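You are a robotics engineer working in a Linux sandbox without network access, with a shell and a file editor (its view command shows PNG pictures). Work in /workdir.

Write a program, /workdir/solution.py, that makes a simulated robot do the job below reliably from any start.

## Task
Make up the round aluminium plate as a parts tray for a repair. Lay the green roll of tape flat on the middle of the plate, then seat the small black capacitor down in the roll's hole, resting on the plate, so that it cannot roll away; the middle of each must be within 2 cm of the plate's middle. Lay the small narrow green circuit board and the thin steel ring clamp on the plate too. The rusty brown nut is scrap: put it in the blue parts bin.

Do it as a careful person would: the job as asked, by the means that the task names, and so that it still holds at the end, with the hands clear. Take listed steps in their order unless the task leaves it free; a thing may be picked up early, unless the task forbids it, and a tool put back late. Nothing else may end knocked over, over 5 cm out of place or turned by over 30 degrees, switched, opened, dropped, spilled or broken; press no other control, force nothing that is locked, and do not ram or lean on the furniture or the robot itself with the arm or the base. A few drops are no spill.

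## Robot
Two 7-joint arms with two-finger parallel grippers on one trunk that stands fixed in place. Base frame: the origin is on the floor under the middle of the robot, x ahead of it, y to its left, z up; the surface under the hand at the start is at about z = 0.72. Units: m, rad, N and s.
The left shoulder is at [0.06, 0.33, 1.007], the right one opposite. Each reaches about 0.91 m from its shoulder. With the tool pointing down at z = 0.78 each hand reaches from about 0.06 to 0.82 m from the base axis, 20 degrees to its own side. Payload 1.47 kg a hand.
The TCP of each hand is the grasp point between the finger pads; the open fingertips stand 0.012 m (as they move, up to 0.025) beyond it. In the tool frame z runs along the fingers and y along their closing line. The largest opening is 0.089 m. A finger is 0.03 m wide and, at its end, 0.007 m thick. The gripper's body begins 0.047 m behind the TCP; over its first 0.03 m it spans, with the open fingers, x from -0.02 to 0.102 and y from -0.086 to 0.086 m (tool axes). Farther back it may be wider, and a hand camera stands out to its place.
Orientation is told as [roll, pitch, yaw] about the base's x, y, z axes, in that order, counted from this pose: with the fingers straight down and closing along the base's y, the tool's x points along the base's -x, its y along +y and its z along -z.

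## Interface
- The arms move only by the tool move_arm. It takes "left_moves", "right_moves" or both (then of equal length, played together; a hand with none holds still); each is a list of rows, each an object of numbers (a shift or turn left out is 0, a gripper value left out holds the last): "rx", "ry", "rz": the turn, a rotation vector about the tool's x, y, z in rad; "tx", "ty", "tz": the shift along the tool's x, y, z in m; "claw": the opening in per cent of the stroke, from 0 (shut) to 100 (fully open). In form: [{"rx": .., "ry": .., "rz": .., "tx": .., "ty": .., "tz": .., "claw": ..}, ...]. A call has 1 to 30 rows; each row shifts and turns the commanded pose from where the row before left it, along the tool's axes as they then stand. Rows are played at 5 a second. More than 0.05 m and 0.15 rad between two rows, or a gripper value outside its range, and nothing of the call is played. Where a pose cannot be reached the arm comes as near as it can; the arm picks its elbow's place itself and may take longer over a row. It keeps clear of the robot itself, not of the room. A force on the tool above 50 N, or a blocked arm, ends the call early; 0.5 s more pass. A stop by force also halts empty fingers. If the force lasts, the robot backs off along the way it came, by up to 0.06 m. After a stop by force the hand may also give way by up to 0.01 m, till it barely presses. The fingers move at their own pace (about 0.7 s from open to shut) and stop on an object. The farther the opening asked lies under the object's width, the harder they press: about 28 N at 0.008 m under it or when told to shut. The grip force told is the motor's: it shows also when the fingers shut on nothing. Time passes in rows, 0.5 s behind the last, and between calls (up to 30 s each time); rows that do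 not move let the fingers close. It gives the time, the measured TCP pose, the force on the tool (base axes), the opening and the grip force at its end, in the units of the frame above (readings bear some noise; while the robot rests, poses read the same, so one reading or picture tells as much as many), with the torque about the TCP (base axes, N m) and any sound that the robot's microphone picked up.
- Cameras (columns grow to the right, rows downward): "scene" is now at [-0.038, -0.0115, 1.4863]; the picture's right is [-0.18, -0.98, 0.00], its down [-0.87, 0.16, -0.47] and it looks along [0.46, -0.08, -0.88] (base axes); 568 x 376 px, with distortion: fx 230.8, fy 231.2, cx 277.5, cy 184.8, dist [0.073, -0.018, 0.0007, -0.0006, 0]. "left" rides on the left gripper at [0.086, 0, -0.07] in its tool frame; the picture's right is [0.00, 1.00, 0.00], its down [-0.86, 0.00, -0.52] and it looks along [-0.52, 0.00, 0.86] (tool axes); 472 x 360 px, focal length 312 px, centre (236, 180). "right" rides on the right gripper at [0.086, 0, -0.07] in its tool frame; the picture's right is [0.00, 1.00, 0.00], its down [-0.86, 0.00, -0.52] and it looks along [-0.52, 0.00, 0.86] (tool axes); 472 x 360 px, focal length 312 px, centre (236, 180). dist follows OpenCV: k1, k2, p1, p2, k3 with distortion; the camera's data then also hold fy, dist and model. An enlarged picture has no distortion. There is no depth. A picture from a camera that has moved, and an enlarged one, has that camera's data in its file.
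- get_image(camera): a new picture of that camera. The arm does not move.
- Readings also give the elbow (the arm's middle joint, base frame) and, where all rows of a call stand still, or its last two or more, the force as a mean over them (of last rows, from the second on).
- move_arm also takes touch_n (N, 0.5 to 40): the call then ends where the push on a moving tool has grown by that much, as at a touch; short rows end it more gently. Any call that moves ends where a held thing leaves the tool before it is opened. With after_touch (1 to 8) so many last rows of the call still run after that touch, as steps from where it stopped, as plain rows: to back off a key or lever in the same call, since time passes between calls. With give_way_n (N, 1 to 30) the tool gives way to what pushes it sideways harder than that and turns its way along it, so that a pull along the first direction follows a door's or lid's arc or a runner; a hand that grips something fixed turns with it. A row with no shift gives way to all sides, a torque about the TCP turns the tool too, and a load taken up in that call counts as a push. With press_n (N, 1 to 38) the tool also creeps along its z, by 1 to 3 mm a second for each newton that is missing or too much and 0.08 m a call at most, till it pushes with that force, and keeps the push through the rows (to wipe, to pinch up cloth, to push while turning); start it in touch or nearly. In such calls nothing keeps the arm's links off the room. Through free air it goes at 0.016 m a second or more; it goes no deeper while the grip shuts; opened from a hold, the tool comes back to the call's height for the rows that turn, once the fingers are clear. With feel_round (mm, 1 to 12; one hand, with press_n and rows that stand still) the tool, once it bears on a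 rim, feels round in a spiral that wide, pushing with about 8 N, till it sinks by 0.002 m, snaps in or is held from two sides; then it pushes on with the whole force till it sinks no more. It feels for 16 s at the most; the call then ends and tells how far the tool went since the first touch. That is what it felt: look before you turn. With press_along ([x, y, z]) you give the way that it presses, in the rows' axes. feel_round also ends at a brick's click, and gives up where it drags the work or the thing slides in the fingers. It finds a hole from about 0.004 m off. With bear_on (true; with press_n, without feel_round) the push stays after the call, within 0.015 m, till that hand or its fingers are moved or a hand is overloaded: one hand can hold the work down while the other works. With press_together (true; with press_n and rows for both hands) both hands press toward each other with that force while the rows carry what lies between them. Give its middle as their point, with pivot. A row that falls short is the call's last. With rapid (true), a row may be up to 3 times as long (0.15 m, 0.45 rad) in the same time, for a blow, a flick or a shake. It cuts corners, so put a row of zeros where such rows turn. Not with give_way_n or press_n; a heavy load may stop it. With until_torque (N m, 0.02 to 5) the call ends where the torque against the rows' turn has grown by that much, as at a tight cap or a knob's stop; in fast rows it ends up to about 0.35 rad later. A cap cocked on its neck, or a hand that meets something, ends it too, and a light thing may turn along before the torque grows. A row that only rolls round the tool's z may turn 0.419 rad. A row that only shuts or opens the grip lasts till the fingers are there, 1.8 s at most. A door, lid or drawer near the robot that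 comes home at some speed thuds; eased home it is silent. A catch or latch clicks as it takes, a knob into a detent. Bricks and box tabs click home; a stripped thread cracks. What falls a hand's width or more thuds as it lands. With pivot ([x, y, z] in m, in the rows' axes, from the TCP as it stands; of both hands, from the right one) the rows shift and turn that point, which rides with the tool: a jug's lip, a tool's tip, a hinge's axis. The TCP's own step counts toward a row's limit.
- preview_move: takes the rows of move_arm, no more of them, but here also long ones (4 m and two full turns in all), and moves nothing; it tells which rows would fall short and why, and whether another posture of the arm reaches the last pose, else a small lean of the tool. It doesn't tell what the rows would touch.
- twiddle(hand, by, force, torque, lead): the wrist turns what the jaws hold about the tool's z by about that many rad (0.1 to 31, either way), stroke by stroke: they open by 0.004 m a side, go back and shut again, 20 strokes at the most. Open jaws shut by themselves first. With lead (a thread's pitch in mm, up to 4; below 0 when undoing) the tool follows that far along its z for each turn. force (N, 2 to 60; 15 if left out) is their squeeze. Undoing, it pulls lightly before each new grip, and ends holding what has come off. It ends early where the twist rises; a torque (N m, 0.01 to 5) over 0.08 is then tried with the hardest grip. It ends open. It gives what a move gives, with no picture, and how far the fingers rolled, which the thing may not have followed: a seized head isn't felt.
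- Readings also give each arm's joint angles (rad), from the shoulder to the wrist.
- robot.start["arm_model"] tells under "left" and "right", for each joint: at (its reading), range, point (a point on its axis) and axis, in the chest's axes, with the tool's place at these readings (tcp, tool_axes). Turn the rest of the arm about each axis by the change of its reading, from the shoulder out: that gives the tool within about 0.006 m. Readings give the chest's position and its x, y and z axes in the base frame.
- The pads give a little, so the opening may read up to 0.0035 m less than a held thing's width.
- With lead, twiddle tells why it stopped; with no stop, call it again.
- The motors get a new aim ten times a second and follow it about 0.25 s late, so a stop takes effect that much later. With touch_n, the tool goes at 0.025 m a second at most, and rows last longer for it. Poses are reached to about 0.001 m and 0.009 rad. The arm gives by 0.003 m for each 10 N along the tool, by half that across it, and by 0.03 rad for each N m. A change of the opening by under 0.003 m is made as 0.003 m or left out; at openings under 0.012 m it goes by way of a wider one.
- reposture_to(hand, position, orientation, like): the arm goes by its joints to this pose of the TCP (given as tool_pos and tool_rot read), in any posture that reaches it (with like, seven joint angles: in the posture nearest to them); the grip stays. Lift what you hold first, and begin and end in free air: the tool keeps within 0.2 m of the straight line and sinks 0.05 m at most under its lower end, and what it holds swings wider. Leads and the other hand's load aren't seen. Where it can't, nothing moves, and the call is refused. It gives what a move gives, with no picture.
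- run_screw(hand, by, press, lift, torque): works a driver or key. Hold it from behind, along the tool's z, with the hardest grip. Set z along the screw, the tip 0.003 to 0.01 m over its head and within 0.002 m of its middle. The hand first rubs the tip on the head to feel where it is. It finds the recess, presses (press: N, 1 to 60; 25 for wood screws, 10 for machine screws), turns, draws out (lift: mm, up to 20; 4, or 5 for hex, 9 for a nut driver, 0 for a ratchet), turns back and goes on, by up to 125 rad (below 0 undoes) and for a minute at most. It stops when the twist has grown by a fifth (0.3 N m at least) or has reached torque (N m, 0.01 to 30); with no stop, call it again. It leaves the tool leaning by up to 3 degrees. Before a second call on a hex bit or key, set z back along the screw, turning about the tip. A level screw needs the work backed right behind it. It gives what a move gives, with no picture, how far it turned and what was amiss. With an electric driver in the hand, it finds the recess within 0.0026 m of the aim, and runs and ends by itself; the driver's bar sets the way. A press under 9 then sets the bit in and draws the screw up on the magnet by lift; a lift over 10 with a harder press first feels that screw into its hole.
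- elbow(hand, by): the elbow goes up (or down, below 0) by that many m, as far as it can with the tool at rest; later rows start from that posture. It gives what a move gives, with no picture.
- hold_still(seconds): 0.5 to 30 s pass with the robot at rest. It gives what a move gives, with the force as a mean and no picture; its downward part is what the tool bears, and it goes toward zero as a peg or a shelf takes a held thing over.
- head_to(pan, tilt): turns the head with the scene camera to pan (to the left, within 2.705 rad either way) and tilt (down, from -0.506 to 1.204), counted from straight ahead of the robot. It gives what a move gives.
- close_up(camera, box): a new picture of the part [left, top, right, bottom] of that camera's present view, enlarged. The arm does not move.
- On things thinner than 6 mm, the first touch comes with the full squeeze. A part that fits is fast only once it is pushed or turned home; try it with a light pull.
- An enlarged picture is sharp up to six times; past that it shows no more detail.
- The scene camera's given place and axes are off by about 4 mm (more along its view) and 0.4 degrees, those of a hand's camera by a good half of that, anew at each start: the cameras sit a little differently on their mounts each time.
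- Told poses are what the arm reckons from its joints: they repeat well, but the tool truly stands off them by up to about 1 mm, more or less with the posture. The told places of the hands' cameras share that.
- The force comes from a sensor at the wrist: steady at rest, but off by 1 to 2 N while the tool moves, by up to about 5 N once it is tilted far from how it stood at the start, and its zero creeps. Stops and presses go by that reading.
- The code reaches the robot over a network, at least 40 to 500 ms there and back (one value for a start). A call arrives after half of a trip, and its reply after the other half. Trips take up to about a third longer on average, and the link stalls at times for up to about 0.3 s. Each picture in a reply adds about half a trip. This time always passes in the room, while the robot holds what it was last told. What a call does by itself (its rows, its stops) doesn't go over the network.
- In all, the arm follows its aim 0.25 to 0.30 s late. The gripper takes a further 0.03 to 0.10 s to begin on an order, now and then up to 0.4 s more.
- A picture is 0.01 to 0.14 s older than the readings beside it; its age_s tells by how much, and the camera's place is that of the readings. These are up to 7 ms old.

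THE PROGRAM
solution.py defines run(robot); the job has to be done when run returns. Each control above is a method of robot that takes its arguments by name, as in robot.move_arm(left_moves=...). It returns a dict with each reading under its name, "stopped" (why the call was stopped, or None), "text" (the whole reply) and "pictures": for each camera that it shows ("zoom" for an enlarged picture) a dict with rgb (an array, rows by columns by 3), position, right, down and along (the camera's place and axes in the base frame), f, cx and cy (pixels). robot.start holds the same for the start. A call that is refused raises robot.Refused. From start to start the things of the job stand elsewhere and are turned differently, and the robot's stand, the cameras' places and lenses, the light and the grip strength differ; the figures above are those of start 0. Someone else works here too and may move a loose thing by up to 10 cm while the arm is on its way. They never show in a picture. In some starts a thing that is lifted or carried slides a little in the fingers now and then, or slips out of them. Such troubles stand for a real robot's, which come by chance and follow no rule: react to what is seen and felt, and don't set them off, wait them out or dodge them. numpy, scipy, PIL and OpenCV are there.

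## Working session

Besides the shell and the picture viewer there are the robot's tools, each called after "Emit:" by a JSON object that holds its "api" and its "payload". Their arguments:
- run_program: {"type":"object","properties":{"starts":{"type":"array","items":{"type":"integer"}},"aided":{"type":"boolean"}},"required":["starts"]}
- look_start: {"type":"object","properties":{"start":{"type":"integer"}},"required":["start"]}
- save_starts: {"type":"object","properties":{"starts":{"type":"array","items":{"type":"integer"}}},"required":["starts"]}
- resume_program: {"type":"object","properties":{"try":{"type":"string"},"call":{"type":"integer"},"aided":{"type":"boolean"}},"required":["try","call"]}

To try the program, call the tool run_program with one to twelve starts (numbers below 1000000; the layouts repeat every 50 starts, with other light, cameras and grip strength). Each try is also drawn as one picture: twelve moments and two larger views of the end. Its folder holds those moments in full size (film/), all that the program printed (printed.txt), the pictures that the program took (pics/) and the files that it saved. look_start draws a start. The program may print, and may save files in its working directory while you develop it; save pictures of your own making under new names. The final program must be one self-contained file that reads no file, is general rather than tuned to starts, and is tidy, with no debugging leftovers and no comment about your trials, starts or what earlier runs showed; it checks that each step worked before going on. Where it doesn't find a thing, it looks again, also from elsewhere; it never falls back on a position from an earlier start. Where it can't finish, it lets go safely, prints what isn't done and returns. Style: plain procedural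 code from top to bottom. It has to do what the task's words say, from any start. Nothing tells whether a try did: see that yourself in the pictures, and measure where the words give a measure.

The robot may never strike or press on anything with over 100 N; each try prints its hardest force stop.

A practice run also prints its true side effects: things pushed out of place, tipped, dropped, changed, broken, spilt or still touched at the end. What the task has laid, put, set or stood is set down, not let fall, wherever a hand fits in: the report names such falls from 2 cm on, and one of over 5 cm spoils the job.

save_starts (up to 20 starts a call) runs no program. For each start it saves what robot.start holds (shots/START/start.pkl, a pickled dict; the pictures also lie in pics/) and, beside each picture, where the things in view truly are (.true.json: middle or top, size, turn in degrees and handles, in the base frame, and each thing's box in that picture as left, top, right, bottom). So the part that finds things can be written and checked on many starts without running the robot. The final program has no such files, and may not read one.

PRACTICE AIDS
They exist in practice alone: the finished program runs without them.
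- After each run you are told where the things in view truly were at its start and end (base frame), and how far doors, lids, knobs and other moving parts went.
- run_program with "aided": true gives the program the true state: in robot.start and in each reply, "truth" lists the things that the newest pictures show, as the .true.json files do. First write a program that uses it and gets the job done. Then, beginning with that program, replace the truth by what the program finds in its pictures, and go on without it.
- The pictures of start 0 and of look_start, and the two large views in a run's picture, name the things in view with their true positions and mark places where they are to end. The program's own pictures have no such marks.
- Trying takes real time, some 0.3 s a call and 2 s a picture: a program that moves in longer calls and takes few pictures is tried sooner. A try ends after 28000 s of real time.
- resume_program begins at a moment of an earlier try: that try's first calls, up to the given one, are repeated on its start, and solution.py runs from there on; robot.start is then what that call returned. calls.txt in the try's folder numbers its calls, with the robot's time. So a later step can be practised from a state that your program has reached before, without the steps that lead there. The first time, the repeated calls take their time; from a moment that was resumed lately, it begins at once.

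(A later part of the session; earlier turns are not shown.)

```bash
cd /workdir && wc -l dev/*.py && cat dev/job.py
```

```text
   166 dev/aided1.py
    50 dev/base.py
    45 dev/cal.py
    29 dev/cal2.py
    35 dev/clampev.py
    15 dev/crops.py
    30 dev/debug.py
    11 dev/ds.py
    27 dev/e1.py
    32 dev/e2.py
    19 dev/e3.py
    47 dev/ev.py
    30 dev/ev2.py
    23 dev/evp.py
   115 dev/faults.py
    12 dev/feas.py
   675 dev/job.py
    18 dev/kin.py
    21 dev/margins.py
     9 dev/mont.py
   208 dev/motion.py
    19 dev/nutev.py
    29 dev/nutev2.py
    15 dev/nutrep.py
     9 dev/rep.py
    16 dev/rep2.py
    11 dev/show.py
   327 dev/vision.py
    30 dev/vw.py
    17 dev/where.py
  2090 total


# ---------------------------------------------------------------- keeping track of things
PARTS = ("tape", "capacitor", "board", "clamp", "nut")
BENCH_VIEWS = [(x, y) for y in (0.02, 0.4) for x in (0.3, 0.52, 0.74)]
SWEEP = [("left", (0.36, 0.45)), ("left", (0.6, 0.35)), ("left", (0.36, 0.15)), ("left", (0.68, 0.08)),
         ("right", (0.42, -0.05)), ("right", (0.42, -0.35))]


def update(name, pictures, centre=None, half=0.55):
    """Note the likeliest place of a thing in these pictures; False if they do not show it."""
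    found = [f for picture in pictures for f in find_in(picture, name, centre, half)]
    found = [f for f in found if f["xy"][0] > 0.1 and min(apart(f["xy"], s) for s in SHOULDER.values()) < 0.89]
    doubt = lambda f: sum(0.3 for other, xy in state["vain"] if other == name and apart(xy, f["xy"]) < 0.02)
    merit = lambda f: f["score"] + 0.3 * f["bare"] + 0.02 * (f["shape"] == name) - doubt(f)
    if found:
        state["things"][name] = max(found, key=merit)
    return bool(found)


def survey(robot, names):
    """Look over the bench with the head, both hands out of the way; also map the bulky things at the rear."""
    for hand in sorted(state["out"]):
        park(robot, hand)
    photo(robot, "scene")
    pictures = [zoom(robot, "scene", at((0.43, -0.15), TABLE), 1.0)]
    for name in {"plate", "bin"} & set(names):
        update(name, pictures)
    pictures += [zoom(robot, "scene", at(xy, TABLE), 0.52) for xy in BENCH_VIEWS]
    for name in set(names) - {"plate", "bin"}:
        update(name, pictures)
    wide = zoom(robot, "scene", at((0.75, 0.2), TABLE), 1.2)
    rear = plan_view(wide, TABLE, np.array([0.8, 0.15]), np.array([0.3, 0.6]), 0.004)
    black = ((rear["dark"] > 0.9) & (np.abs(rear["warm"]) < 0.3)).astype(np.float32)
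    bulky = cv2.dilate(cv2.erode(black, np.ones((5, 5))), np.ones((11, 11)))
    state["rear"] = dict(rear, bulky=cv2.GaussianBlur(bulky, (0, 0), 2.5))
    cv2.imwrite('bulky.png', (np.hstack([rear['dark'], state['rear']['bulky']]) * 255).astype(np.uint8))  #DBG
    log('survey', {n: (t['xy'].round(3), round(t['score'], 2), err(n)) for n, t in state['things'].items() if n in names})  #DBG


def overlook(robot, xy, height, hand=None):
    """Look down on xy from high up; returns the hand that did and its picture, or None."""
    poses = []
    for side in [hand] if hand else SIDE:
        for turn in (0.6, 1.5, 2.4):
            for lean in (0.35, 0.2, 0.0, -0.2):
                yaw = bearing(side, xy) + SIDE[side] * turn
                eye, view = axes(yaw, lean) @ CAMERA_PLACE, axes(yaw, lean) @ CAMERA_VIEW
                position = at(xy - eye[:2] + view[:2] * (height + eye[2]) / view[2], TABLE + height)
                if in_reach(side, position, yaw, lean):
                    cost = 0.1 * turn - lean + (0.0 if side in state["out"] else 0.5 - 0.05 * SIDE[side])
                    poses.append((cost, side, position, yaw, lean))
    for _, side, position, yaw, lean in sorted(poses, key=lambda pose: pose[0])[:2]:
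        if state["out"] == {side}:
            rise(robot, side, TABLE + 0.15)
        if travel(robot, side, position, yaw, lean):
            return side, photo(robot, side)
    return None


def search(robot, name):
    """Find a thing that is not where it was: from above that place, from the head, then along the bench."""
    log('  search', name)  #DBG
    lost = state["things"].pop(name, None)
    places = [(None, lost["xy"])] if lost else []
    for hand, xy in places + [("head", None)] + SWEEP:
        if hand == "head":
            survey(robot, [name])
        else:
            looked = overlook(robot, np.array(xy), 0.2 if name == "clamp" else 0.3, hand)
            if looked:
                update(name, [looked[1]])
        if name in state["things"]:
            return True
    return False


def follow(robot, name):
    """See from the head whether someone has moved the plate or the bin, and if so go by its new place."""
    old = state["things"][name]
    update(name, [zoom(robot, "scene", at(old["xy"], TABLE + 0.03), 0.8)], old["xy"], 0.32)
    shift = state["things"][name]["xy"] - old["xy"]
    if np.linalg.norm(shift) < 0.04:
        state["things"][name] = old
        return False
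    log('  !! follow', name, shift)  #DBG
    for part in state["done"] - {"nut"} if name == "plate" else ():
        state["things"][part]["xy"] = state["things"][part]["xy"] + shift
    return True


def lies_on_plate(name):
    """Whether all of a part lies inside the plate's rim, and not on another part."""
    middle = state["things"]["plate"]["xy"]
    inside = all(apart(xy, middle) + radius < PLATE_RADIUS - 0.005 for xy, radius in discs(name))
    return inside and overlap(np.array([xy for xy, _ in discs(name)]), state["done"] - {name, "nut"}, 0.006) == 0


def capacitor_in_hole(picture):
    """Whether the tape's hole, seen from above, shows something black and not just the bright plate."""
    tape = state["things"]["tape"]
    view = plan_view(picture, tape["floor"] + 0.012, tape["xy"], 0.1)
    points = tape["xy"] + np.array([p for p in grid(0.013, 0.001) if np.hypot(*p) < 0.013])
    black = (sample(view, "dark", points) > 0.75) & (sample(view, "warm", points) < 0.14)
    log('    hole black %.2f' % black.mean())  #DBG
    return black.mean() > 0.15


def measure(robot, name):
    """Measure the plate or the bin from straight above; returns the hand that looked and its picture, or None."""
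    for _ in range(4):
        if name not in state["things"] and not search(robot, name):
            return None
        expected = state["things"][name]["xy"]
        looked = overlook(robot, expected, 0.3) if name == "plate" else overlook(robot, expected, 0.36, "right")
        if not (looked and update(name, [looked[1]], expected, 0.35)):
            search(robot, name)
        elif apart(state["things"][name]["xy"], expected) < 0.04:
            log('  measure', name, err(name))  #DBG
            return looked
    return None


def inspect_plate(robot):
    """See what lies on the plate, and note which steps hold."""
    things, done = state["things"], state["done"]
    looked = measure(robot, "plate")
    done &= {"nut"}
    if looked is None:
        return
    middle = things["plate"]["xy"]
    picture = zoom(robot, looked[0], at(middle, TABLE), 0.32)
    shown = [name for name in ("tape", "board", "clamp") if update(name, [picture], middle, 0.16)]
    if "tape" in shown and apart(things["tape"]["xy"], middle) < 0.008:
        done.add("tape")
    if "tape" in shown and apart(things["tape"]["xy"], middle) < 0.11 and capacitor_in_hole(picture):
        things["capacitor"] = dict(things["tape"], shape="capacitor")
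        done.add("capacitor")
    for name in ("board", "clamp"):
        if name in shown and lies_on_plate(name):
            done.add(name)
    log('  plate', err('plate'), {n: (round(things[n]['score'], 2), round(apart(things[n]['xy'], middle), 3), err(n)) for n in shown}, sorted(done))  #DBG


def inspect_bin(robot):
    """See whether the nut lies on the bin's blue floor."""
    looked = measure(robot, "bin")
    if looked is None:
        return
    the_bin = state["things"]["bin"]
    view = plan_view(looked[1], TABLE + 0.01, the_bin["xy"], 0.2)
    ground = np.array([the_bin["xy"] + u * unit(the_bin["yaw"]) + v * unit(the_bin["yaw"] + np.pi / 2)
                       for u, v in grid(0.096, 0.002) if abs(v) < 0.058])
    other_colour = (sample(view, "blue", ground) < 0.2) & (sample(view, "seen", ground) > 0.5)
    log('  bin', err('bin'), 'area mm2', other_colour.sum() * 4)  #DBG
    if other_colour.sum() * 0.002 ** 2 > 0.0001:
        state["done"].add("nut")


# ---------------------------------------------------------------- picking up
# The ways to pinch each shape: yaw of the hand against the shape's, width, height of the part,
# height of the fingertips over the ground, how far askew the fingers may close, and a cost.
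# The capacitor is held high, so that it reaches into the tape's hole when the fingers rest on the tape.
GRIPS = {
    "tape": [(0.0, 0.062, 0.010, 0.003, 0.0, 0.0)],
    "capacitor": [(np.pi / 2, 0.022, 0.012, 0.007, 0.0, 0.0), (0.0, 0.016, 0.008, 0.003, 0.0, 0.9)],
    "board": [(0.0, 0.020, 0.006, 0.0005, 1.05, 0.0)],
    "flipped board": [(0.0, 0.018, 0.002, 0.0003, 0.5, 0.0)],
    "clamp": [(0.0, 0.031, 0.002, 0.0003, 0.0, 0.0)],
    "nut": [(np.pi / 6, 0.021, 0.007, 0.001, 0.0, 0.0)],
    "upright nut": [(np.pi / 2, 0.012, 0.012, 0.003, 0.0, 0.0), (0.0, 0.024, 0.012, 0.003, 0.0, 0.6)],
}
# The hand, in tool axes, as sections (x, half width, z) and as points on them.
HAND_SECTIONS = [(0.115, 0.025, -0.05), (0.068, 0.04, -0.05), (0.02, 0.086, -0.05), (-0.03, 0.07, -0.06),
                 (-0.04, 0.05, -0.095), (-0.05, 0.04, -0.13), (-0.05, 0.04, -0.22), (-0.008, 0.02, 0.025)]
HAND_HULL = np.array([(x, y, z) for x, half, z in HAND_SECTIONS for y in np.linspace(-half, half, 5)])
HOVER = 0.09
WALL_LEAN = -0.3


def finger_marks(xy, yaw, opening):
    """Where the two fingers come down."""
    return np.array([xy + along * unit(yaw) + side * (opening / 2 + out) * unit(yaw + np.pi / 2)
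                     for along in (-FINGER_HALF, 0, FINGER_HALF) for side in (1, -1) for out in (0.0, 0.009)])


def bin_gap(points):
    """How near points in space come to the box that the bin fills."""
    the_bin = state["things"].get("bin")
    if the_bin is None:
        return np.inf
    flat = (points[:, :2] - the_bin["xy"]) @ np.c_[unit(the_bin["yaw"]), unit(the_bin["yaw"] + np.pi / 2)]
    return np.c_[np.abs(flat) - BIN_SIZE[:2] / 2, points[:, 2] - TABLE - BIN_SIZE[2]].max(1).min()


def crowding(position, yaw, lean):
    """A cost for the hand's body coming near the bulky things at the rear or the bin; infinite if it meets the bin."""
    hull = position + HAND_HULL @ axes(yaw, lean).T
    cost = 1.5 * (sample(state["rear"], "bulky", hull[:, :2]) * sample(state["rear"], "seen", hull[:, :2])).max()
    gap = bin_gap(hull)
    return cost + 150 * max(0.0, 0.025 - gap) if gap > 0.008 else np.inf


def failures(part):
    """The hand's yaws in the tries that have failed where this part lies."""
    return [yaw for place, yaw in state["failed"] if apart(place, part["xy"]) < 0.01]


def grasps(name, hand):
    """All the ways in which a hand could take a part where it lies, each with a cost."""
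    part = state["things"][name]
    period = SHAPES[part["shape"]][1]
    others = [other for other in PARTS + ("plate",) if not overlap(part["xy"], [other], 0.006)]
    # A nut that has fallen beside the bin is taken however it is turned, the hand leaning away from the wall.
    by_wall = name == "nut" and bin_gap(at(part["xy"], TABLE)[None]) < 0.08
    for turn, width, height, clear, most_skew, cost in GRIPS[part["shape"]]:
        square = part["yaw"] + turn
        for yaw in yaws_for(hand, part["xy"], square, np.pi / 24):
            skew = abs(wrap(yaw - square, period)) if period else 0.0
            lug = abs(np.sin(yaw - square)) if name == "clamp" else 0.0
            for shift in (0.0, 0.007, -0.007) if by_wall or skew < most_skew + 0.01 else ():
                xy = part["xy"] + shift * unit(yaw)
                for lean in np.arange(WALL_LEAN if by_wall else 0.0, 0.95, 0.05):
                    slope = max(np.tan(lean), 1e-3)
                    inset = min(FINGER_HALF, 0.5 * (height - clear) * (1 / slope - slope))
                    corner = axes(yaw, lean) @ [-FINGER_HALF, 0, tip_length(width)]
                    position = at(xy + inset * unit(yaw), part["floor"] + clear) - corner
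                    if all(in_reach(hand, above(position, yaw, lean, up), yaw, lean) for up in (0.0, HOVER)):
                        break
                else:
                    continue
                wrist = twist(hand, xy, yaw)
                across = width / np.cos(skew) + min(2 * FINGER_HALF, height * (1 / slope + slope)) * np.tan(skew)
                opening = across + 0.012 * lug + (0.02 if name == "tape" else 0.014)
                if opening > STROKE + 0.004 or (lean > 0.3 and wrist > 1.5 and (hand == "right" or wrist < 2.85)):
                    continue
                marks = finger_marks(xy, yaw, opening)
                clutter = (sample(part["view"], "seen", marks) - sample(part["view"], "bare", marks)).mean()
                uphill = max(0.0, max(map(floor_at, marks)) - part["floor"]) if "plate" not in others else 0.0
                repeats = sum(abs(wrap(yaw - tried, np.pi)) < 0.4 for tried in failures(part))
                awkward = 2 * skew + 2 * abs(lean) + 0.1 * wrist + max(0.0, lug - 0.5) + 60 * abs(shift)
                cramped = 1.5 * clutter + 150 * (overlap(marks, others, 0.003) + uphill) + crowding(position, yaw, lean)
                price = cost + awkward + cramped + 0.5 * repeats
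                yield {"name": name, "hand": hand, "position": position, "yaw": yaw, "lean": lean, "width": width,
                       "clear": clear, "uphill": uphill, "opening": min(opening, STROKE), "cost": price}


def change(last, grasp):
    """A cost for going over from one grasp to another."""
    if last is None:
        return 0.0
    return 0.5 if grasp["hand"] != last["hand"] else 0.3 * min(1.5, abs(grasp["yaw"] - last["yaw"]))


def choose_grasp(name, last, loyalty):
    """The best grasp, with a liking for the last one chosen. Only the right hand reaches the bin."""
    # Once the left hand has come for the nut it keeps the task, or the hands might take turns at the edge of reach.
    to_bin = name == "nut" and (last is None or last["hand"] == "right")
    liking = {"left": 5.0, "right": 0.0} if to_bin else {"left": 0.0, "right": 0.3}
    options = [grasp for hand in SIDE for grasp in grasps(name, hand) if grasp["cost"] < np.inf]
    if name == "nut" and any(g["hand"] == "left" and g["lean"] < 0.2 for g in options):
        options = [g for g in options if g["lean"] < (0.2 if g["hand"] == "left" else 0.01)]
    return min(options, key=lambda g: g["cost"] + liking[g["hand"]] + loyalty * change(last, g), default=None)


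def drift(robot, hand, part):
    """Look at a part again from close by; how far off it seems, or None if it no longer lies as it did."""
    new = fit(plan_view(photo(robot, hand), part["floor"], part["xy"], 0.07), part["shape"], part["xy"], part["floor"])
    period = SHAPES[part["shape"]][1]
< truncated lines 302-411 >
...             cost = crowding(at(spot, TABLE + 0.03), yaw, 0.0) + apart(spot, SHOULDER[hand]) - 3 * bare
                if cost < np.inf and in_reach(hand, at(spot, TABLE + 0.085), yaw, 0.0):
                    pushes.append((cost, hand, spot, turn, yaw))
    if not pushes:
        return False
    _, hand, spot, turn, yaw = min(pushes, key=lambda push: push[0])
    log('  !! shift plate', name, hand, spot, yaw)  #DBG
    if travel(robot, hand, at(spot, TABLE + 0.085), yaw, 0.0):
        set_fingers(robot, hand, 0.0)
        if feel_down(robot, hand, spot, TABLE + 0.012 + tip_length(0.0)) is None:
            for inward in (0.038, 0.03):
                move(robot, hand, at(spot - inward * unit(turn), tool_pose(hand)[0][2]), step=0.005)
    inspect_plate(robot)
    return True


def pinch(robot, hold):
    """Feel for the ground beside a part, close the fingers on it and lift it a little; True if it is held."""
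    hand, name, lean = hold["hand"], hold["name"], hold["lean"]
    part = state["things"][name]
    touch = feel_down(robot, hand, hold["position"], part["floor"] + hold["uphill"] + tip_depth(hold["opening"], lean))
    ground = part["floor"] if touch is None else touch - tip_depth(opening_of(hand), lean)
    log('  floor', ground, part['floor'], 'uphill %.4f' % hold['uphill'], state['reading'][hand + '_joint angles'])  #DBG
    if ground > part["floor"] + hold["uphill"] + 0.0045:
        return False
    # Fingers that have sunk past what the part lies on come back up, so as not to take both.
    floor = part["floor"] if ground < part["floor"] - 0.0035 else min(ground, part["floor"] + 0.001)
    tips = max(ground + 0.0003, floor + hold["clear"])
    move(robot, hand, at(hold["position"], tips + tip_depth(hold["width"], lean)))
    state["hold"] = hold
    set_fingers(robot, hand, hold["width"] - 0.009)
    position = tool_pose(hand)[0]
    hold["hang"] = position[2] - floor
    hold["ahead"] = (hold["xy"] - position[:2]) @ unit(hold["yaw"])
    # Tape that is near the middle with the capacitor in it is barely lifted, so that it takes the capacitor along.
    slide = name == "tape" and "capacitor" in state["done"] and apart(part["xy"], state["things"]["plate"]["xy"]) < 0.05
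    hold["level"] = floor + 0.004 if slide else max(TABLE + 0.033, floor + 0.02)
    log('  width', opening_of(hand), state['reading'][hand + '_grasp_force'], 'ahead %.4f' % hold['ahead'])  #DBG
    return (holds(hold) and opening_of(hand) < hold["width"] + 0.008
            and rise(robot, hand, hold["level"] + hold["hang"], step=0.01) and holds(hold))


def pick(robot, name):
    """Take a part up; returns the hold, or None with the hand empty and drawn up."""
    hold = approach(robot, name)
    if hold is None:
        return None
    if hemmed_in(name):
        pull_clear(robot, hold["hand"], name)
    elif pinch(robot, hold):
        return hold
    log('  !! pick failed', opening_of(hold['hand']), state['reading']['stopped'])  #DBG
    state["failed"].append((hold["xy"], hold["yaw"]))
    let_go(robot)
    rise(robot, hold["hand"], TABLE + 0.1)
    return None


# ---------------------------------------------------------------- setting down
def tcp_over(hold, xy, yaw, level):
    """Where the TCP stands when the held part is over xy with its underside at this level."""
    return at(xy - hold["ahead"] * unit(yaw), level + hold["hang"])


def carry(robot, hold, xy, yaw, level=None):
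    """Bring the held part over xy; True if it got there and is still held."""
    goal = tcp_over(hold, xy, yaw, level or hold["level"])
    step = 0.02 if hold["name"] == "capacitor" else 0.03
    return move(robot, hold["hand"], goal, yaw, hold["lean"], step=step) and holds(hold)


def lower(robot, hold, xy, floor, slack=0.0045):
    """Lower the held part onto xy; True if it came to rest no more than the slack over that floor."""
    goal = tcp_over(hold, xy, tool_pose(hold["hand"])[1], floor)
    touch = feel_down(robot, hold["hand"], goal, goal[2])
    log('  lower', hold['name'], 'touch %s mm' % (touch and round(1000 * (touch - goal[2]), 1)), opening_of(hold['hand']))  #DBG
    hold["resting"] = touch is not None
    return touch is not None and touch < goal[2] + slack and holds(hold)


def let_go(robot):
    """Open the fingers, first setting down what they still hold in the air, and draw the hand up."""
    hold = state.pop("hold", None)
    if hold is None:
        return
    hand, name = hold["hand"], hold["name"]
    position, yaw, _, _ = tool_pose(hand)
    xy = position[:2] + hold.get("ahead", 0.0) * unit(yaw)
    if not holds(hold):
        log('  !! LOST', name, position, state['reading']['stopped'])  #DBG
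        state["dropped"][name] = xy
    elif "hang" in hold and not hold.get("resting"):
        lower(robot, hold, xy, floor_at(xy))
    set_fingers(robot, hand, max(hold["width"], opening_of(hand)) + (0.016 if name == "tape" else 0.009))
    rise(robot, hand, tool_pose(hand)[0][2] + 0.02, step=0.007)
    rise(robot, hand, TABLE + (0.19 if passes_bin(position, position) else 0.1))
    state["things"][name] = dict(state["things"][name], xy=xy, floor=floor_at(xy))


def choose_place(hold):
    """Where on the plate the held part goes, and the hand's yaw there; None if out of reach."""
    name, hand, things = hold["name"], hold["hand"], state["things"]
    middle, (here, yaw_now, _, _) = things["plate"]["xy"], tool_pose(hand)
    others = [other for other in PARTS if other != name]
    places = []
    for yaw in yaws_for(hand, middle, yaw_now, np.pi / 12):
        if name in ("tape", "capacitor"):
            spots = [middle if name == "tape" else things["tape"]["xy"]]
        else:
            out = 0.07 * unit(yaw + np.pi / 2) if name == "board" else 0.068 * unit(yaw)
            spots = [middle + out, middle - out]
        for xy in spots:
            position = tcp_over(hold, xy, yaw, floor_at(xy))
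            if not all(in_reach(hand, position + [0, 0, up], yaw, hold["lean"]) for up in (0.0, 0.06)):
                continue
            cost = 0.2 * abs(yaw - yaw_now) + crowding(position, yaw, hold["lean"])
            if name != "capacitor":
                cost += 50 * overlap(finger_marks(xy, yaw, hold["width"] + 0.012), others, 0.006)
            if name in ("board", "clamp"):
                body = xy + np.outer(np.linspace(-1, 1, 5) * (0.035 if name == "board" else 0.012), unit(yaw))
                cost += 100 * overlap(body, others, 0.022) + 8 * overlap(np.linspace(here[:2], xy, 30), ["tape"], 0.02)
            if name == "clamp" and "board" in state["done"] and "bin" in things:
                # Board and clamp go on one side of the tape, which leaves the nut a free way to the bin.
                across = unit(np.arctan2(*(things["bin"]["xy"] - middle)[::-1]) + np.pi / 2)
                cost += 15 * max(0.0, -np.sign((things["board"]["xy"] - middle) @ across) * (xy - middle) @ across)
            places.append((cost, xy, yaw))
    return min(places, key=lambda place: place[0])[1:] if places else None


def aim_at_hole(robot, hand):
    """With the capacitor over the tape, see where the tape truly is; True if it is right below."""
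    old = state["things"]["tape"]["xy"]
    picture = photo(robot, hand)
    if not update("tape", [picture], old, 0.1):
        log('    tape not seen')  #DBG
        update("tape", [zoom(robot, "scene", at(old, TABLE), 0.45)], old, 0.16)
        return False
    log('    hole %.2f' % state['things']['tape']['score'], 'off %.1f' % (1000 * apart(state["things"]["tape"]["xy"], old)), err('tape'))  #DBG
    return apart(state["things"]["tape"]["xy"], old) < 0.004


def lay_on_plate(robot, name):
    """Pick a part, set it down in its place on the plate, and inspect the plate."""
    hold = pick(robot, name)
    nudges = [0.0, 0.007, -0.007] if name == "capacitor" else [0.0]
    for attempt in range(7 if hold else 0):
        place = choose_place(hold)
        if place is None:
            break
        xy, yaw = place
        hold["resting"] = False
        if not carry(robot, hold, xy, yaw):
            break
        if name == "capacitor":
            if not aim_at_hole(robot, hold["hand"]):
                continue
            xy = state["things"]["tape"]["xy"]
        elif attempt == 0 and follow(robot, "plate"):
            continue
        floor = floor_at(xy) + (TAPE_HEIGHT - hold["clear"] if name == "capacitor" else 0.0)
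        # A capacitor that has slid in the fingers may catch on the tape: then try a little to either side.
        if lower(robot, hold, xy + nudges.pop(0) * unit(yaw), floor) or not holds(hold) or not nudges:
            break
        rise(robot, hold["hand"], hold["level"] + hold["hang"])
        hold["resting"] = False
    let_go(robot)
    inspect_plate(robot)


def pass_to_right_hand(robot, hold):
    """Set the nut down on a bare stretch of bench that the right hand reaches."""
    middle = state["things"]["plate"]["xy"]
    view = plan_view(zoom(robot, "scene", at(middle + [0, 0.15], TABLE), 0.8), TABLE, middle, 0.4, 0.002)
    ring = np.concatenate([circle(radius, 0)[:, :2] for radius in (0.0, 0.02, 0.04, 0.06)])
    spots = [xy for xy in middle + grid(0.3, 0.015) if apart(xy, middle) > PLATE_RADIUS + 0.04 and xy[1] > middle[1]
             and all(0.27 < apart(xy, shoulder) < 0.66 for shoulder in SHOULDER.values())]
    if spots:
        remote = lambda p: abs(p[0] - middle[0]) + apart(p, middle)
        xy = max(spots, key=lambda p: sample(view, "bare", p + ring).mean() - 0.2 * remote(p))
        yaw = min(yaws_for(hold["hand"], xy, hold["yaw"], 0.2), key=lambda a: abs(a - hold["yaw"]))
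        log('  relay', xy, sample(view, "bare", xy + ring).mean())  #DBG
        if carry(robot, hold, xy, yaw):
            lower(robot, hold, xy, TABLE)
    let_go(robot)


def last_low_point(start):
    """The point on the plate where the nut, coming from start, rises to the bin without passing over the parts."""
    middle, goal = state["things"]["plate"]["xy"], state["things"]["bin"]["xy"]
    points = [middle + 0.1 * unit(turn) for turn in TURNS if apart(middle + 0.1 * unit(turn), goal) > 0.27]
    way = lambda point: np.r_[np.linspace(start, point, 30), np.linspace(point, goal, 30)]
    over_parts = lambda point: 4 * overlap(way(point), ["tape"], 0.03) + overlap(way(point), ["board", "clamp"], 0.02)
    return min(points, key=lambda point: over_parts(point) + 0.3 * apart(point, goal), default=start)


def put_in_bin(robot, hold):
    """Carry the nut low till near the bin, over its wall, and down to its floor."""
    hand, over = hold["hand"], TABLE + BIN_SIZE[2] + 0.025
    hold["lean"] = max(0.0, hold["lean"])
    for attempt in range(4):
        the_bin = state["things"]["bin"]
        yaws = yaws_for(hand, the_bin["xy"], the_bin["yaw"], np.pi)
        reaches = lambda a: in_reach(hand, tcp_over(hold, the_bin["xy"] + 0.035 * unit(a), a, over), a, hold["lean"])
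        yaw = min(yaws, key=lambda a: abs(a - tool_pose(hand)[1]) + 10 * (not reaches(a)))
        xy = the_bin["xy"] + 0.035 * unit(yaw)
        here = tool_pose(hand)[0][:2]
        hold["resting"] = False
        if attempt == 0 and apart(here, the_bin["xy"]) > 0.38:
            carry(robot, hold, last_low_point(here), yaw)
        lifted = holds(hold) and rise(robot, hand, over + hold["hang"]) and holds(hold)
        if not (lifted and carry(robot, hold, xy, yaw, over)):
            break
        if attempt == 0 and follow(robot, "bin"):
            continue
        view = plan_view(photo(robot, hand), TABLE + BIN_SIZE[2], the_bin["xy"], 0.2, 0.0015)
        seen = fit(view, "bin", the_bin["xy"], TABLE)
        log('    bin held %.2f' % seen['score'], (1000 * (seen['xy'] - the_bin['xy'])).round(1), round(wrap(seen['yaw'] - the_bin['yaw'], np.pi), 2))  #DBG
        if seen["score"] > 0.25 and abs((seen["xy"] - the_bin["xy"]) @ unit(yaw + np.pi / 2)) > 0.007:
            state["things"]["bin"] = seen
        elif lower(robot, hold, xy, TABLE + 0.004, 0.014) or not holds(hold):
            break
    let_go(robot)


def scrap_nut(robot):
    """Take the nut a stage on: to where the right hand reaches it, or into the bin."""
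    hold = pick(robot, "nut")
    if hold and hold["hand"] == "left":
        pass_to_right_hand(robot, hold)
    elif hold:
        put_in_bin(robot, hold)
        inspect_bin(robot)
        if "nut" not in state["done"]:
            search(robot, "nut")


# ---------------------------------------------------------------- the job
STEPS = {"tape": "the tape is not on the middle of the plate", "capacitor": "the capacitor is not in the tape's hole",
         "board": "the circuit board is not on the plate", "clamp": "the ring clamp is not on the plate",
         "nut": "the nut is not in the bin"}
TRIES = 9


def do_job(robot):
    """Work on the first step that does not hold yet, till all hold or their tries are used up."""
    things, done = state["things"], state["done"]
    for hand in ("right", "left"):
        park(robot, hand)
    state["reading"] = robot.head_to(pan=0.15, tilt=1.0)
    survey(robot, ("plate", "bin") + PARTS)
    measure(robot, "bin")
    inspect_plate(robot)
    tries = dict.fromkeys(PARTS, TRIES)
    while "plate" in things:
        possible = {"capacitor": "tape" in done, "nut": "bin" in things}
        waiting = [name for name in PARTS if name not in done and tries[name] > 0 and possible.get(name, True)]
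        if not waiting:
            return
        name = waiting[0]
        tries[name] -= 1
        log(name, 'try', TRIES - tries[name], 't=%.0f' % state['reading']['time_s'])  #DBG
        found = name in things or search(robot, name)
        if (not found or len(failures(things[name])) > 2) and shift_plate(robot, name):
            continue
        if not found:
            tries[name] = min(tries[name] - 2, 1)
        elif name != "nut":
            lay_on_plate(robot, name)
        else:
            scrap_nut(robot)
            if "nut" in done or tries["nut"] <= 0:
                inspect_plate(robot)


def run(robot):
    state.clear()
    state.update(
        reading=robot.start,  # the robot's newest readings
        things={},  # where each thing was last found
        done=set(),  # the steps that were seen to hold
        out=set(),  # the hands that are over the bench
        frames={},  # each camera's last whole picture
        mounts={hand: (0.15, np.zeros(3)) for hand in SIDE},  # each hand camera's alignment: score and shift
        vain=[],  # places where a thing was sought in vain
        failed=[],  # places and yaws of grasps that failed
        dropped={},  # where a part slipped out of the fingers
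    )
    try:
        do_job(robot)
    except robot.Refused as refusal:
        print("The robot refused a call:", refusal)
    let_go(robot)
    for hand in sorted(state["out"]):
        park(robot, hand)
    for name, complaint in STEPS.items():
        if name not in state["done"]:
            print("Not done:", complaint)
```

```bash
cd /workdir && sed -n 236,360p dev/job.py
```

```text
                    continue
                marks = finger_marks(xy, yaw, opening)
                clutter = (sample(part["view"], "seen", marks) - sample(part["view"], "bare", marks)).mean()
                uphill = max(0.0, max(map(floor_at, marks)) - part["floor"]) if "plate" not in others else 0.0
                repeats = sum(abs(wrap(yaw - tried, np.pi)) < 0.4 for tried in failures(part))
                awkward = 2 * skew + 2 * abs(lean) + 0.1 * wrist + max(0.0, lug - 0.5) + 60 * abs(shift)
                cramped = 1.5 * clutter + 150 * (overlap(marks, others, 0.003) + uphill) + crowding(position, yaw, lean)
                price = cost + awkward + cramped + 0.5 * repeats
                yield {"name": name, "hand": hand, "position": position, "yaw": yaw, "lean": lean, "width": width,
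                       "clear": clear, "uphill": uphill, "opening": min(opening, STROKE), "cost": price}


def change(last, grasp):
    """A cost for going over from one grasp to another."""
    if last is None:
        return 0.0
    return 0.5 if grasp["hand"] != last["hand"] else 0.3 * min(1.5, abs(grasp["yaw"] - last["yaw"]))


def choose_grasp(name, last, loyalty):
    """The best grasp, with a liking for the last one chosen. Only the right hand reaches the bin."""
    # Once the left hand has come for the nut it keeps the task, or the hands might take turns at the edge of reach.
    to_bin = name == "nut" and (last is None or last["hand"] == "right")
    liking = {"left": 5.0, "right": 0.0} if to_bin else {"left": 0.0, "right": 0.3}
    options = [grasp for hand in SIDE for grasp in grasps(name, hand) if grasp["cost"] < np.inf]
    if name == "nut" and any(g["hand"] == "left" and g["lean"] < 0.2 for g in options):
        options = [g for g in options if g["lean"] < (0.2 if g["hand"] == "left" else 0.01)]
    return min(options, key=lambda g: g["cost"] + liking[g["hand"]] + loyalty * change(last, g), default=None)


def drift(robot, hand, part):
    """Look at a part again from close by; how far off it seems, or None if it no longer lies as it did."""
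    new = fit(plan_view(photo(robot, hand), part["floor"], part["xy"], 0.07), part["shape"], part["xy"], part["floor"])
    period = SHAPES[part["shape"]][1]
    turned = abs(wrap(new["yaw"] - part["yaw"], period)) if period else 0.0
    log('    again', part['shape'], '%.2f' % new['score'], 'moved %.1f mm %.2f' % (1000 * apart(new["xy"], part["xy"]), turned))  #DBG
    still = new["score"] > 0.25 and apart(new["xy"], part["xy"]) < 0.004 and turned < 0.3
    return new["xy"] - part["xy"] if still else None


def approach(robot, name):
    """Bring open fingers just over a part that is seen to lie still; returns the grasp, or None."""
    grasp, doubted = None, None
    # A part may seem to lie differently from each side, so the later looks keep to the side they are on.
    for loyalty in (1, 1, 1, 4, 4, 4, 4, 4):
        if name not in state["things"] and not search(robot, name):
            return None
        hover = choose_grasp(name, grasp, loyalty)
        if hover is None:
            log('  no grasp', state['things'][name]['xy'])  #DBG
            state["vain"].append((name, state["things"][name]["xy"]))
            search(robot, name)
            return None
        hand, expected = hover["hand"], state["things"][name]["xy"]
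        high = above(hover["position"], hover["yaw"], hover["lean"], HOVER)
        if not travel(robot, hand, high, hover["yaw"], hover["lean"]):
            state["failed"].append((expected, hover["yaw"]))
            return None
        if not update(name, [photo(robot, hand)], expected, 0.2):
            state["failed"].append((expected, hover["yaw"]))
            state["vain"].append((name, expected))
            if not search(robot, name):
                return None
            continue
        grasp = choose_grasp(name, hover, loyalty)
        log('    hover', name, state['things'][name]['shape'][:3], 'gap %.3f z %.4f bare %.2f' % (bin_gap(at(state['things'][name]['xy'], TABLE)[None]), state['things'][name]['floor'], state['things'][name]['bare']), '%.2f' % state['things'][name]['score'], err(name), grasp and (grasp['hand'], 'yaw %.2f lean %.2f cost %.2f open %.3f w %.3f' % (grasp['yaw'], grasp['lean'], grasp['cost'], grasp['opening'], grasp['width'])))  #DBG
        if (not grasp or grasp["hand"] != hand or apart(grasp["position"], hover["position"]) > 0.03
                or abs(grasp["yaw"] - hover["yaw"]) > 0.35):
            continue
        part = state["things"][name]
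        down = at(grasp["position"], part["floor"] + tip_depth(grasp["opening"], grasp["lean"]))
        low = above(down, grasp["yaw"], grasp["lean"], 0.027)
        if not move(robot, hand, low, grasp["yaw"], grasp["lean"], grasp["opening"]):
            continue
        # The close look can be fooled by reflections; a part seen twice in the same place from above lies still.
        shift = np.zeros(2) if doubted and apart(doubted["xy"], part["xy"]) < 0.002 else drift(robot, hand, part)
        if shift is not None:
            grasp["position"][:2] += shift / 2
            return dict(grasp, xy=part["xy"] + shift / 2)
        doubted = part
    return None


def holds(hold):
    """Whether the fingers are still kept apart by the part."""
    return opening_of(hold["hand"]) > hold["width"] - 0.0065


def hemmed_in(name):
    """Whether a small part reaches under the plate's rim, or lies by the plate where a pinch has just failed."""
    part, middle = state["things"][name], state["things"]["plate"]["xy"]
    out = apart(part["xy"], middle)
    under_rim = out > PLATE_RADIUS - 0.005 and overlap(middle, [name], PLATE_RADIUS - 0.002) > 0
    return name != "tape" and (under_rim or (out < PLATE_RADIUS + 0.045 and len(failures(part)) % 2 == 1))


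def pull_clear(robot, hand, name):
    """Draw a part along under the tips of the shut fingers: to the open floor of the plate, or away from its rim."""
    part, middle = state["things"][name], state["things"]["plate"]["xy"]
    out = apart(part["xy"], middle)
    side = np.arctan2(part["xy"][1] - middle[1], part["xy"][0] - middle[0])
    on_plate = out < PLATE_RADIUS - 0.005
    first = middle + max(out, TAPE_RADIUS + 0.013 if on_plate else PLATE_RADIUS + 0.019) * unit(side)
    height = SHAPES[part["shape"]][2][0][0][:, 2].max() + tip_length(0.0)
    pulls = []
    for last, short in [(0.075, 0.0)] if on_plate else [(0.22, 0.0), (0.195, 0.5)]:
        for aside in (0.0, 0.025, -0.025, 0.05, -0.05, 0.075, -0.075):
            way = np.linspace(first, middle + last * unit(side + aside / last), 12)
            cost = short + abs(aside) + 30 * sum(overlap(xy, set(PARTS) - {name}, 0.03) for xy in way)
            for yaw in yaws_for(hand, first, side, np.pi / 2):
                room = max(crowding(at(xy, TABLE + height), yaw, 0.0) for xy in way)
                awkward = abs(np.cos(yaw - side)) * (5.0 if on_plate else 1.0) + 0.1 * abs(yaw - tool_pose(hand)[1])
                pulls.append((cost + room + awkward, way, yaw))
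    cost, way, yaw = min(pulls, key=lambda pull: pull[0])
    if cost == np.inf:
        return
    clear = TABLE + (0.2 if passes_bin(first, first) else 0.085)
    rise(robot, hand, clear)
    log('  !! pull clear', name, 'cost %.2f yaw-side %.2f' % (cost, wrap(yaw - side)), 'r %.3f -> %.3f' % (out, apart(way[-1], middle)), first.round(3), way[-1].round(3))  #DBG
    if move(robot, hand, at(first, clear), yaw, 0.0, 0.0) and move(robot, hand, at(first, TABLE + 0.085)):
        touch = feel_down(robot, hand, first, floor_at(first) + height)
        log('    touch', touch and round(1000 * (touch - floor_at(first) - height), 1))  #DBG
        if touch is not None:
            poses = [(at(xy, touch - 0.0012 + floor_at(xy) - floor_at(first)), yaw, 0.0) for xy in way]
            play(robot, hand, rows_through(hand, poses))
```

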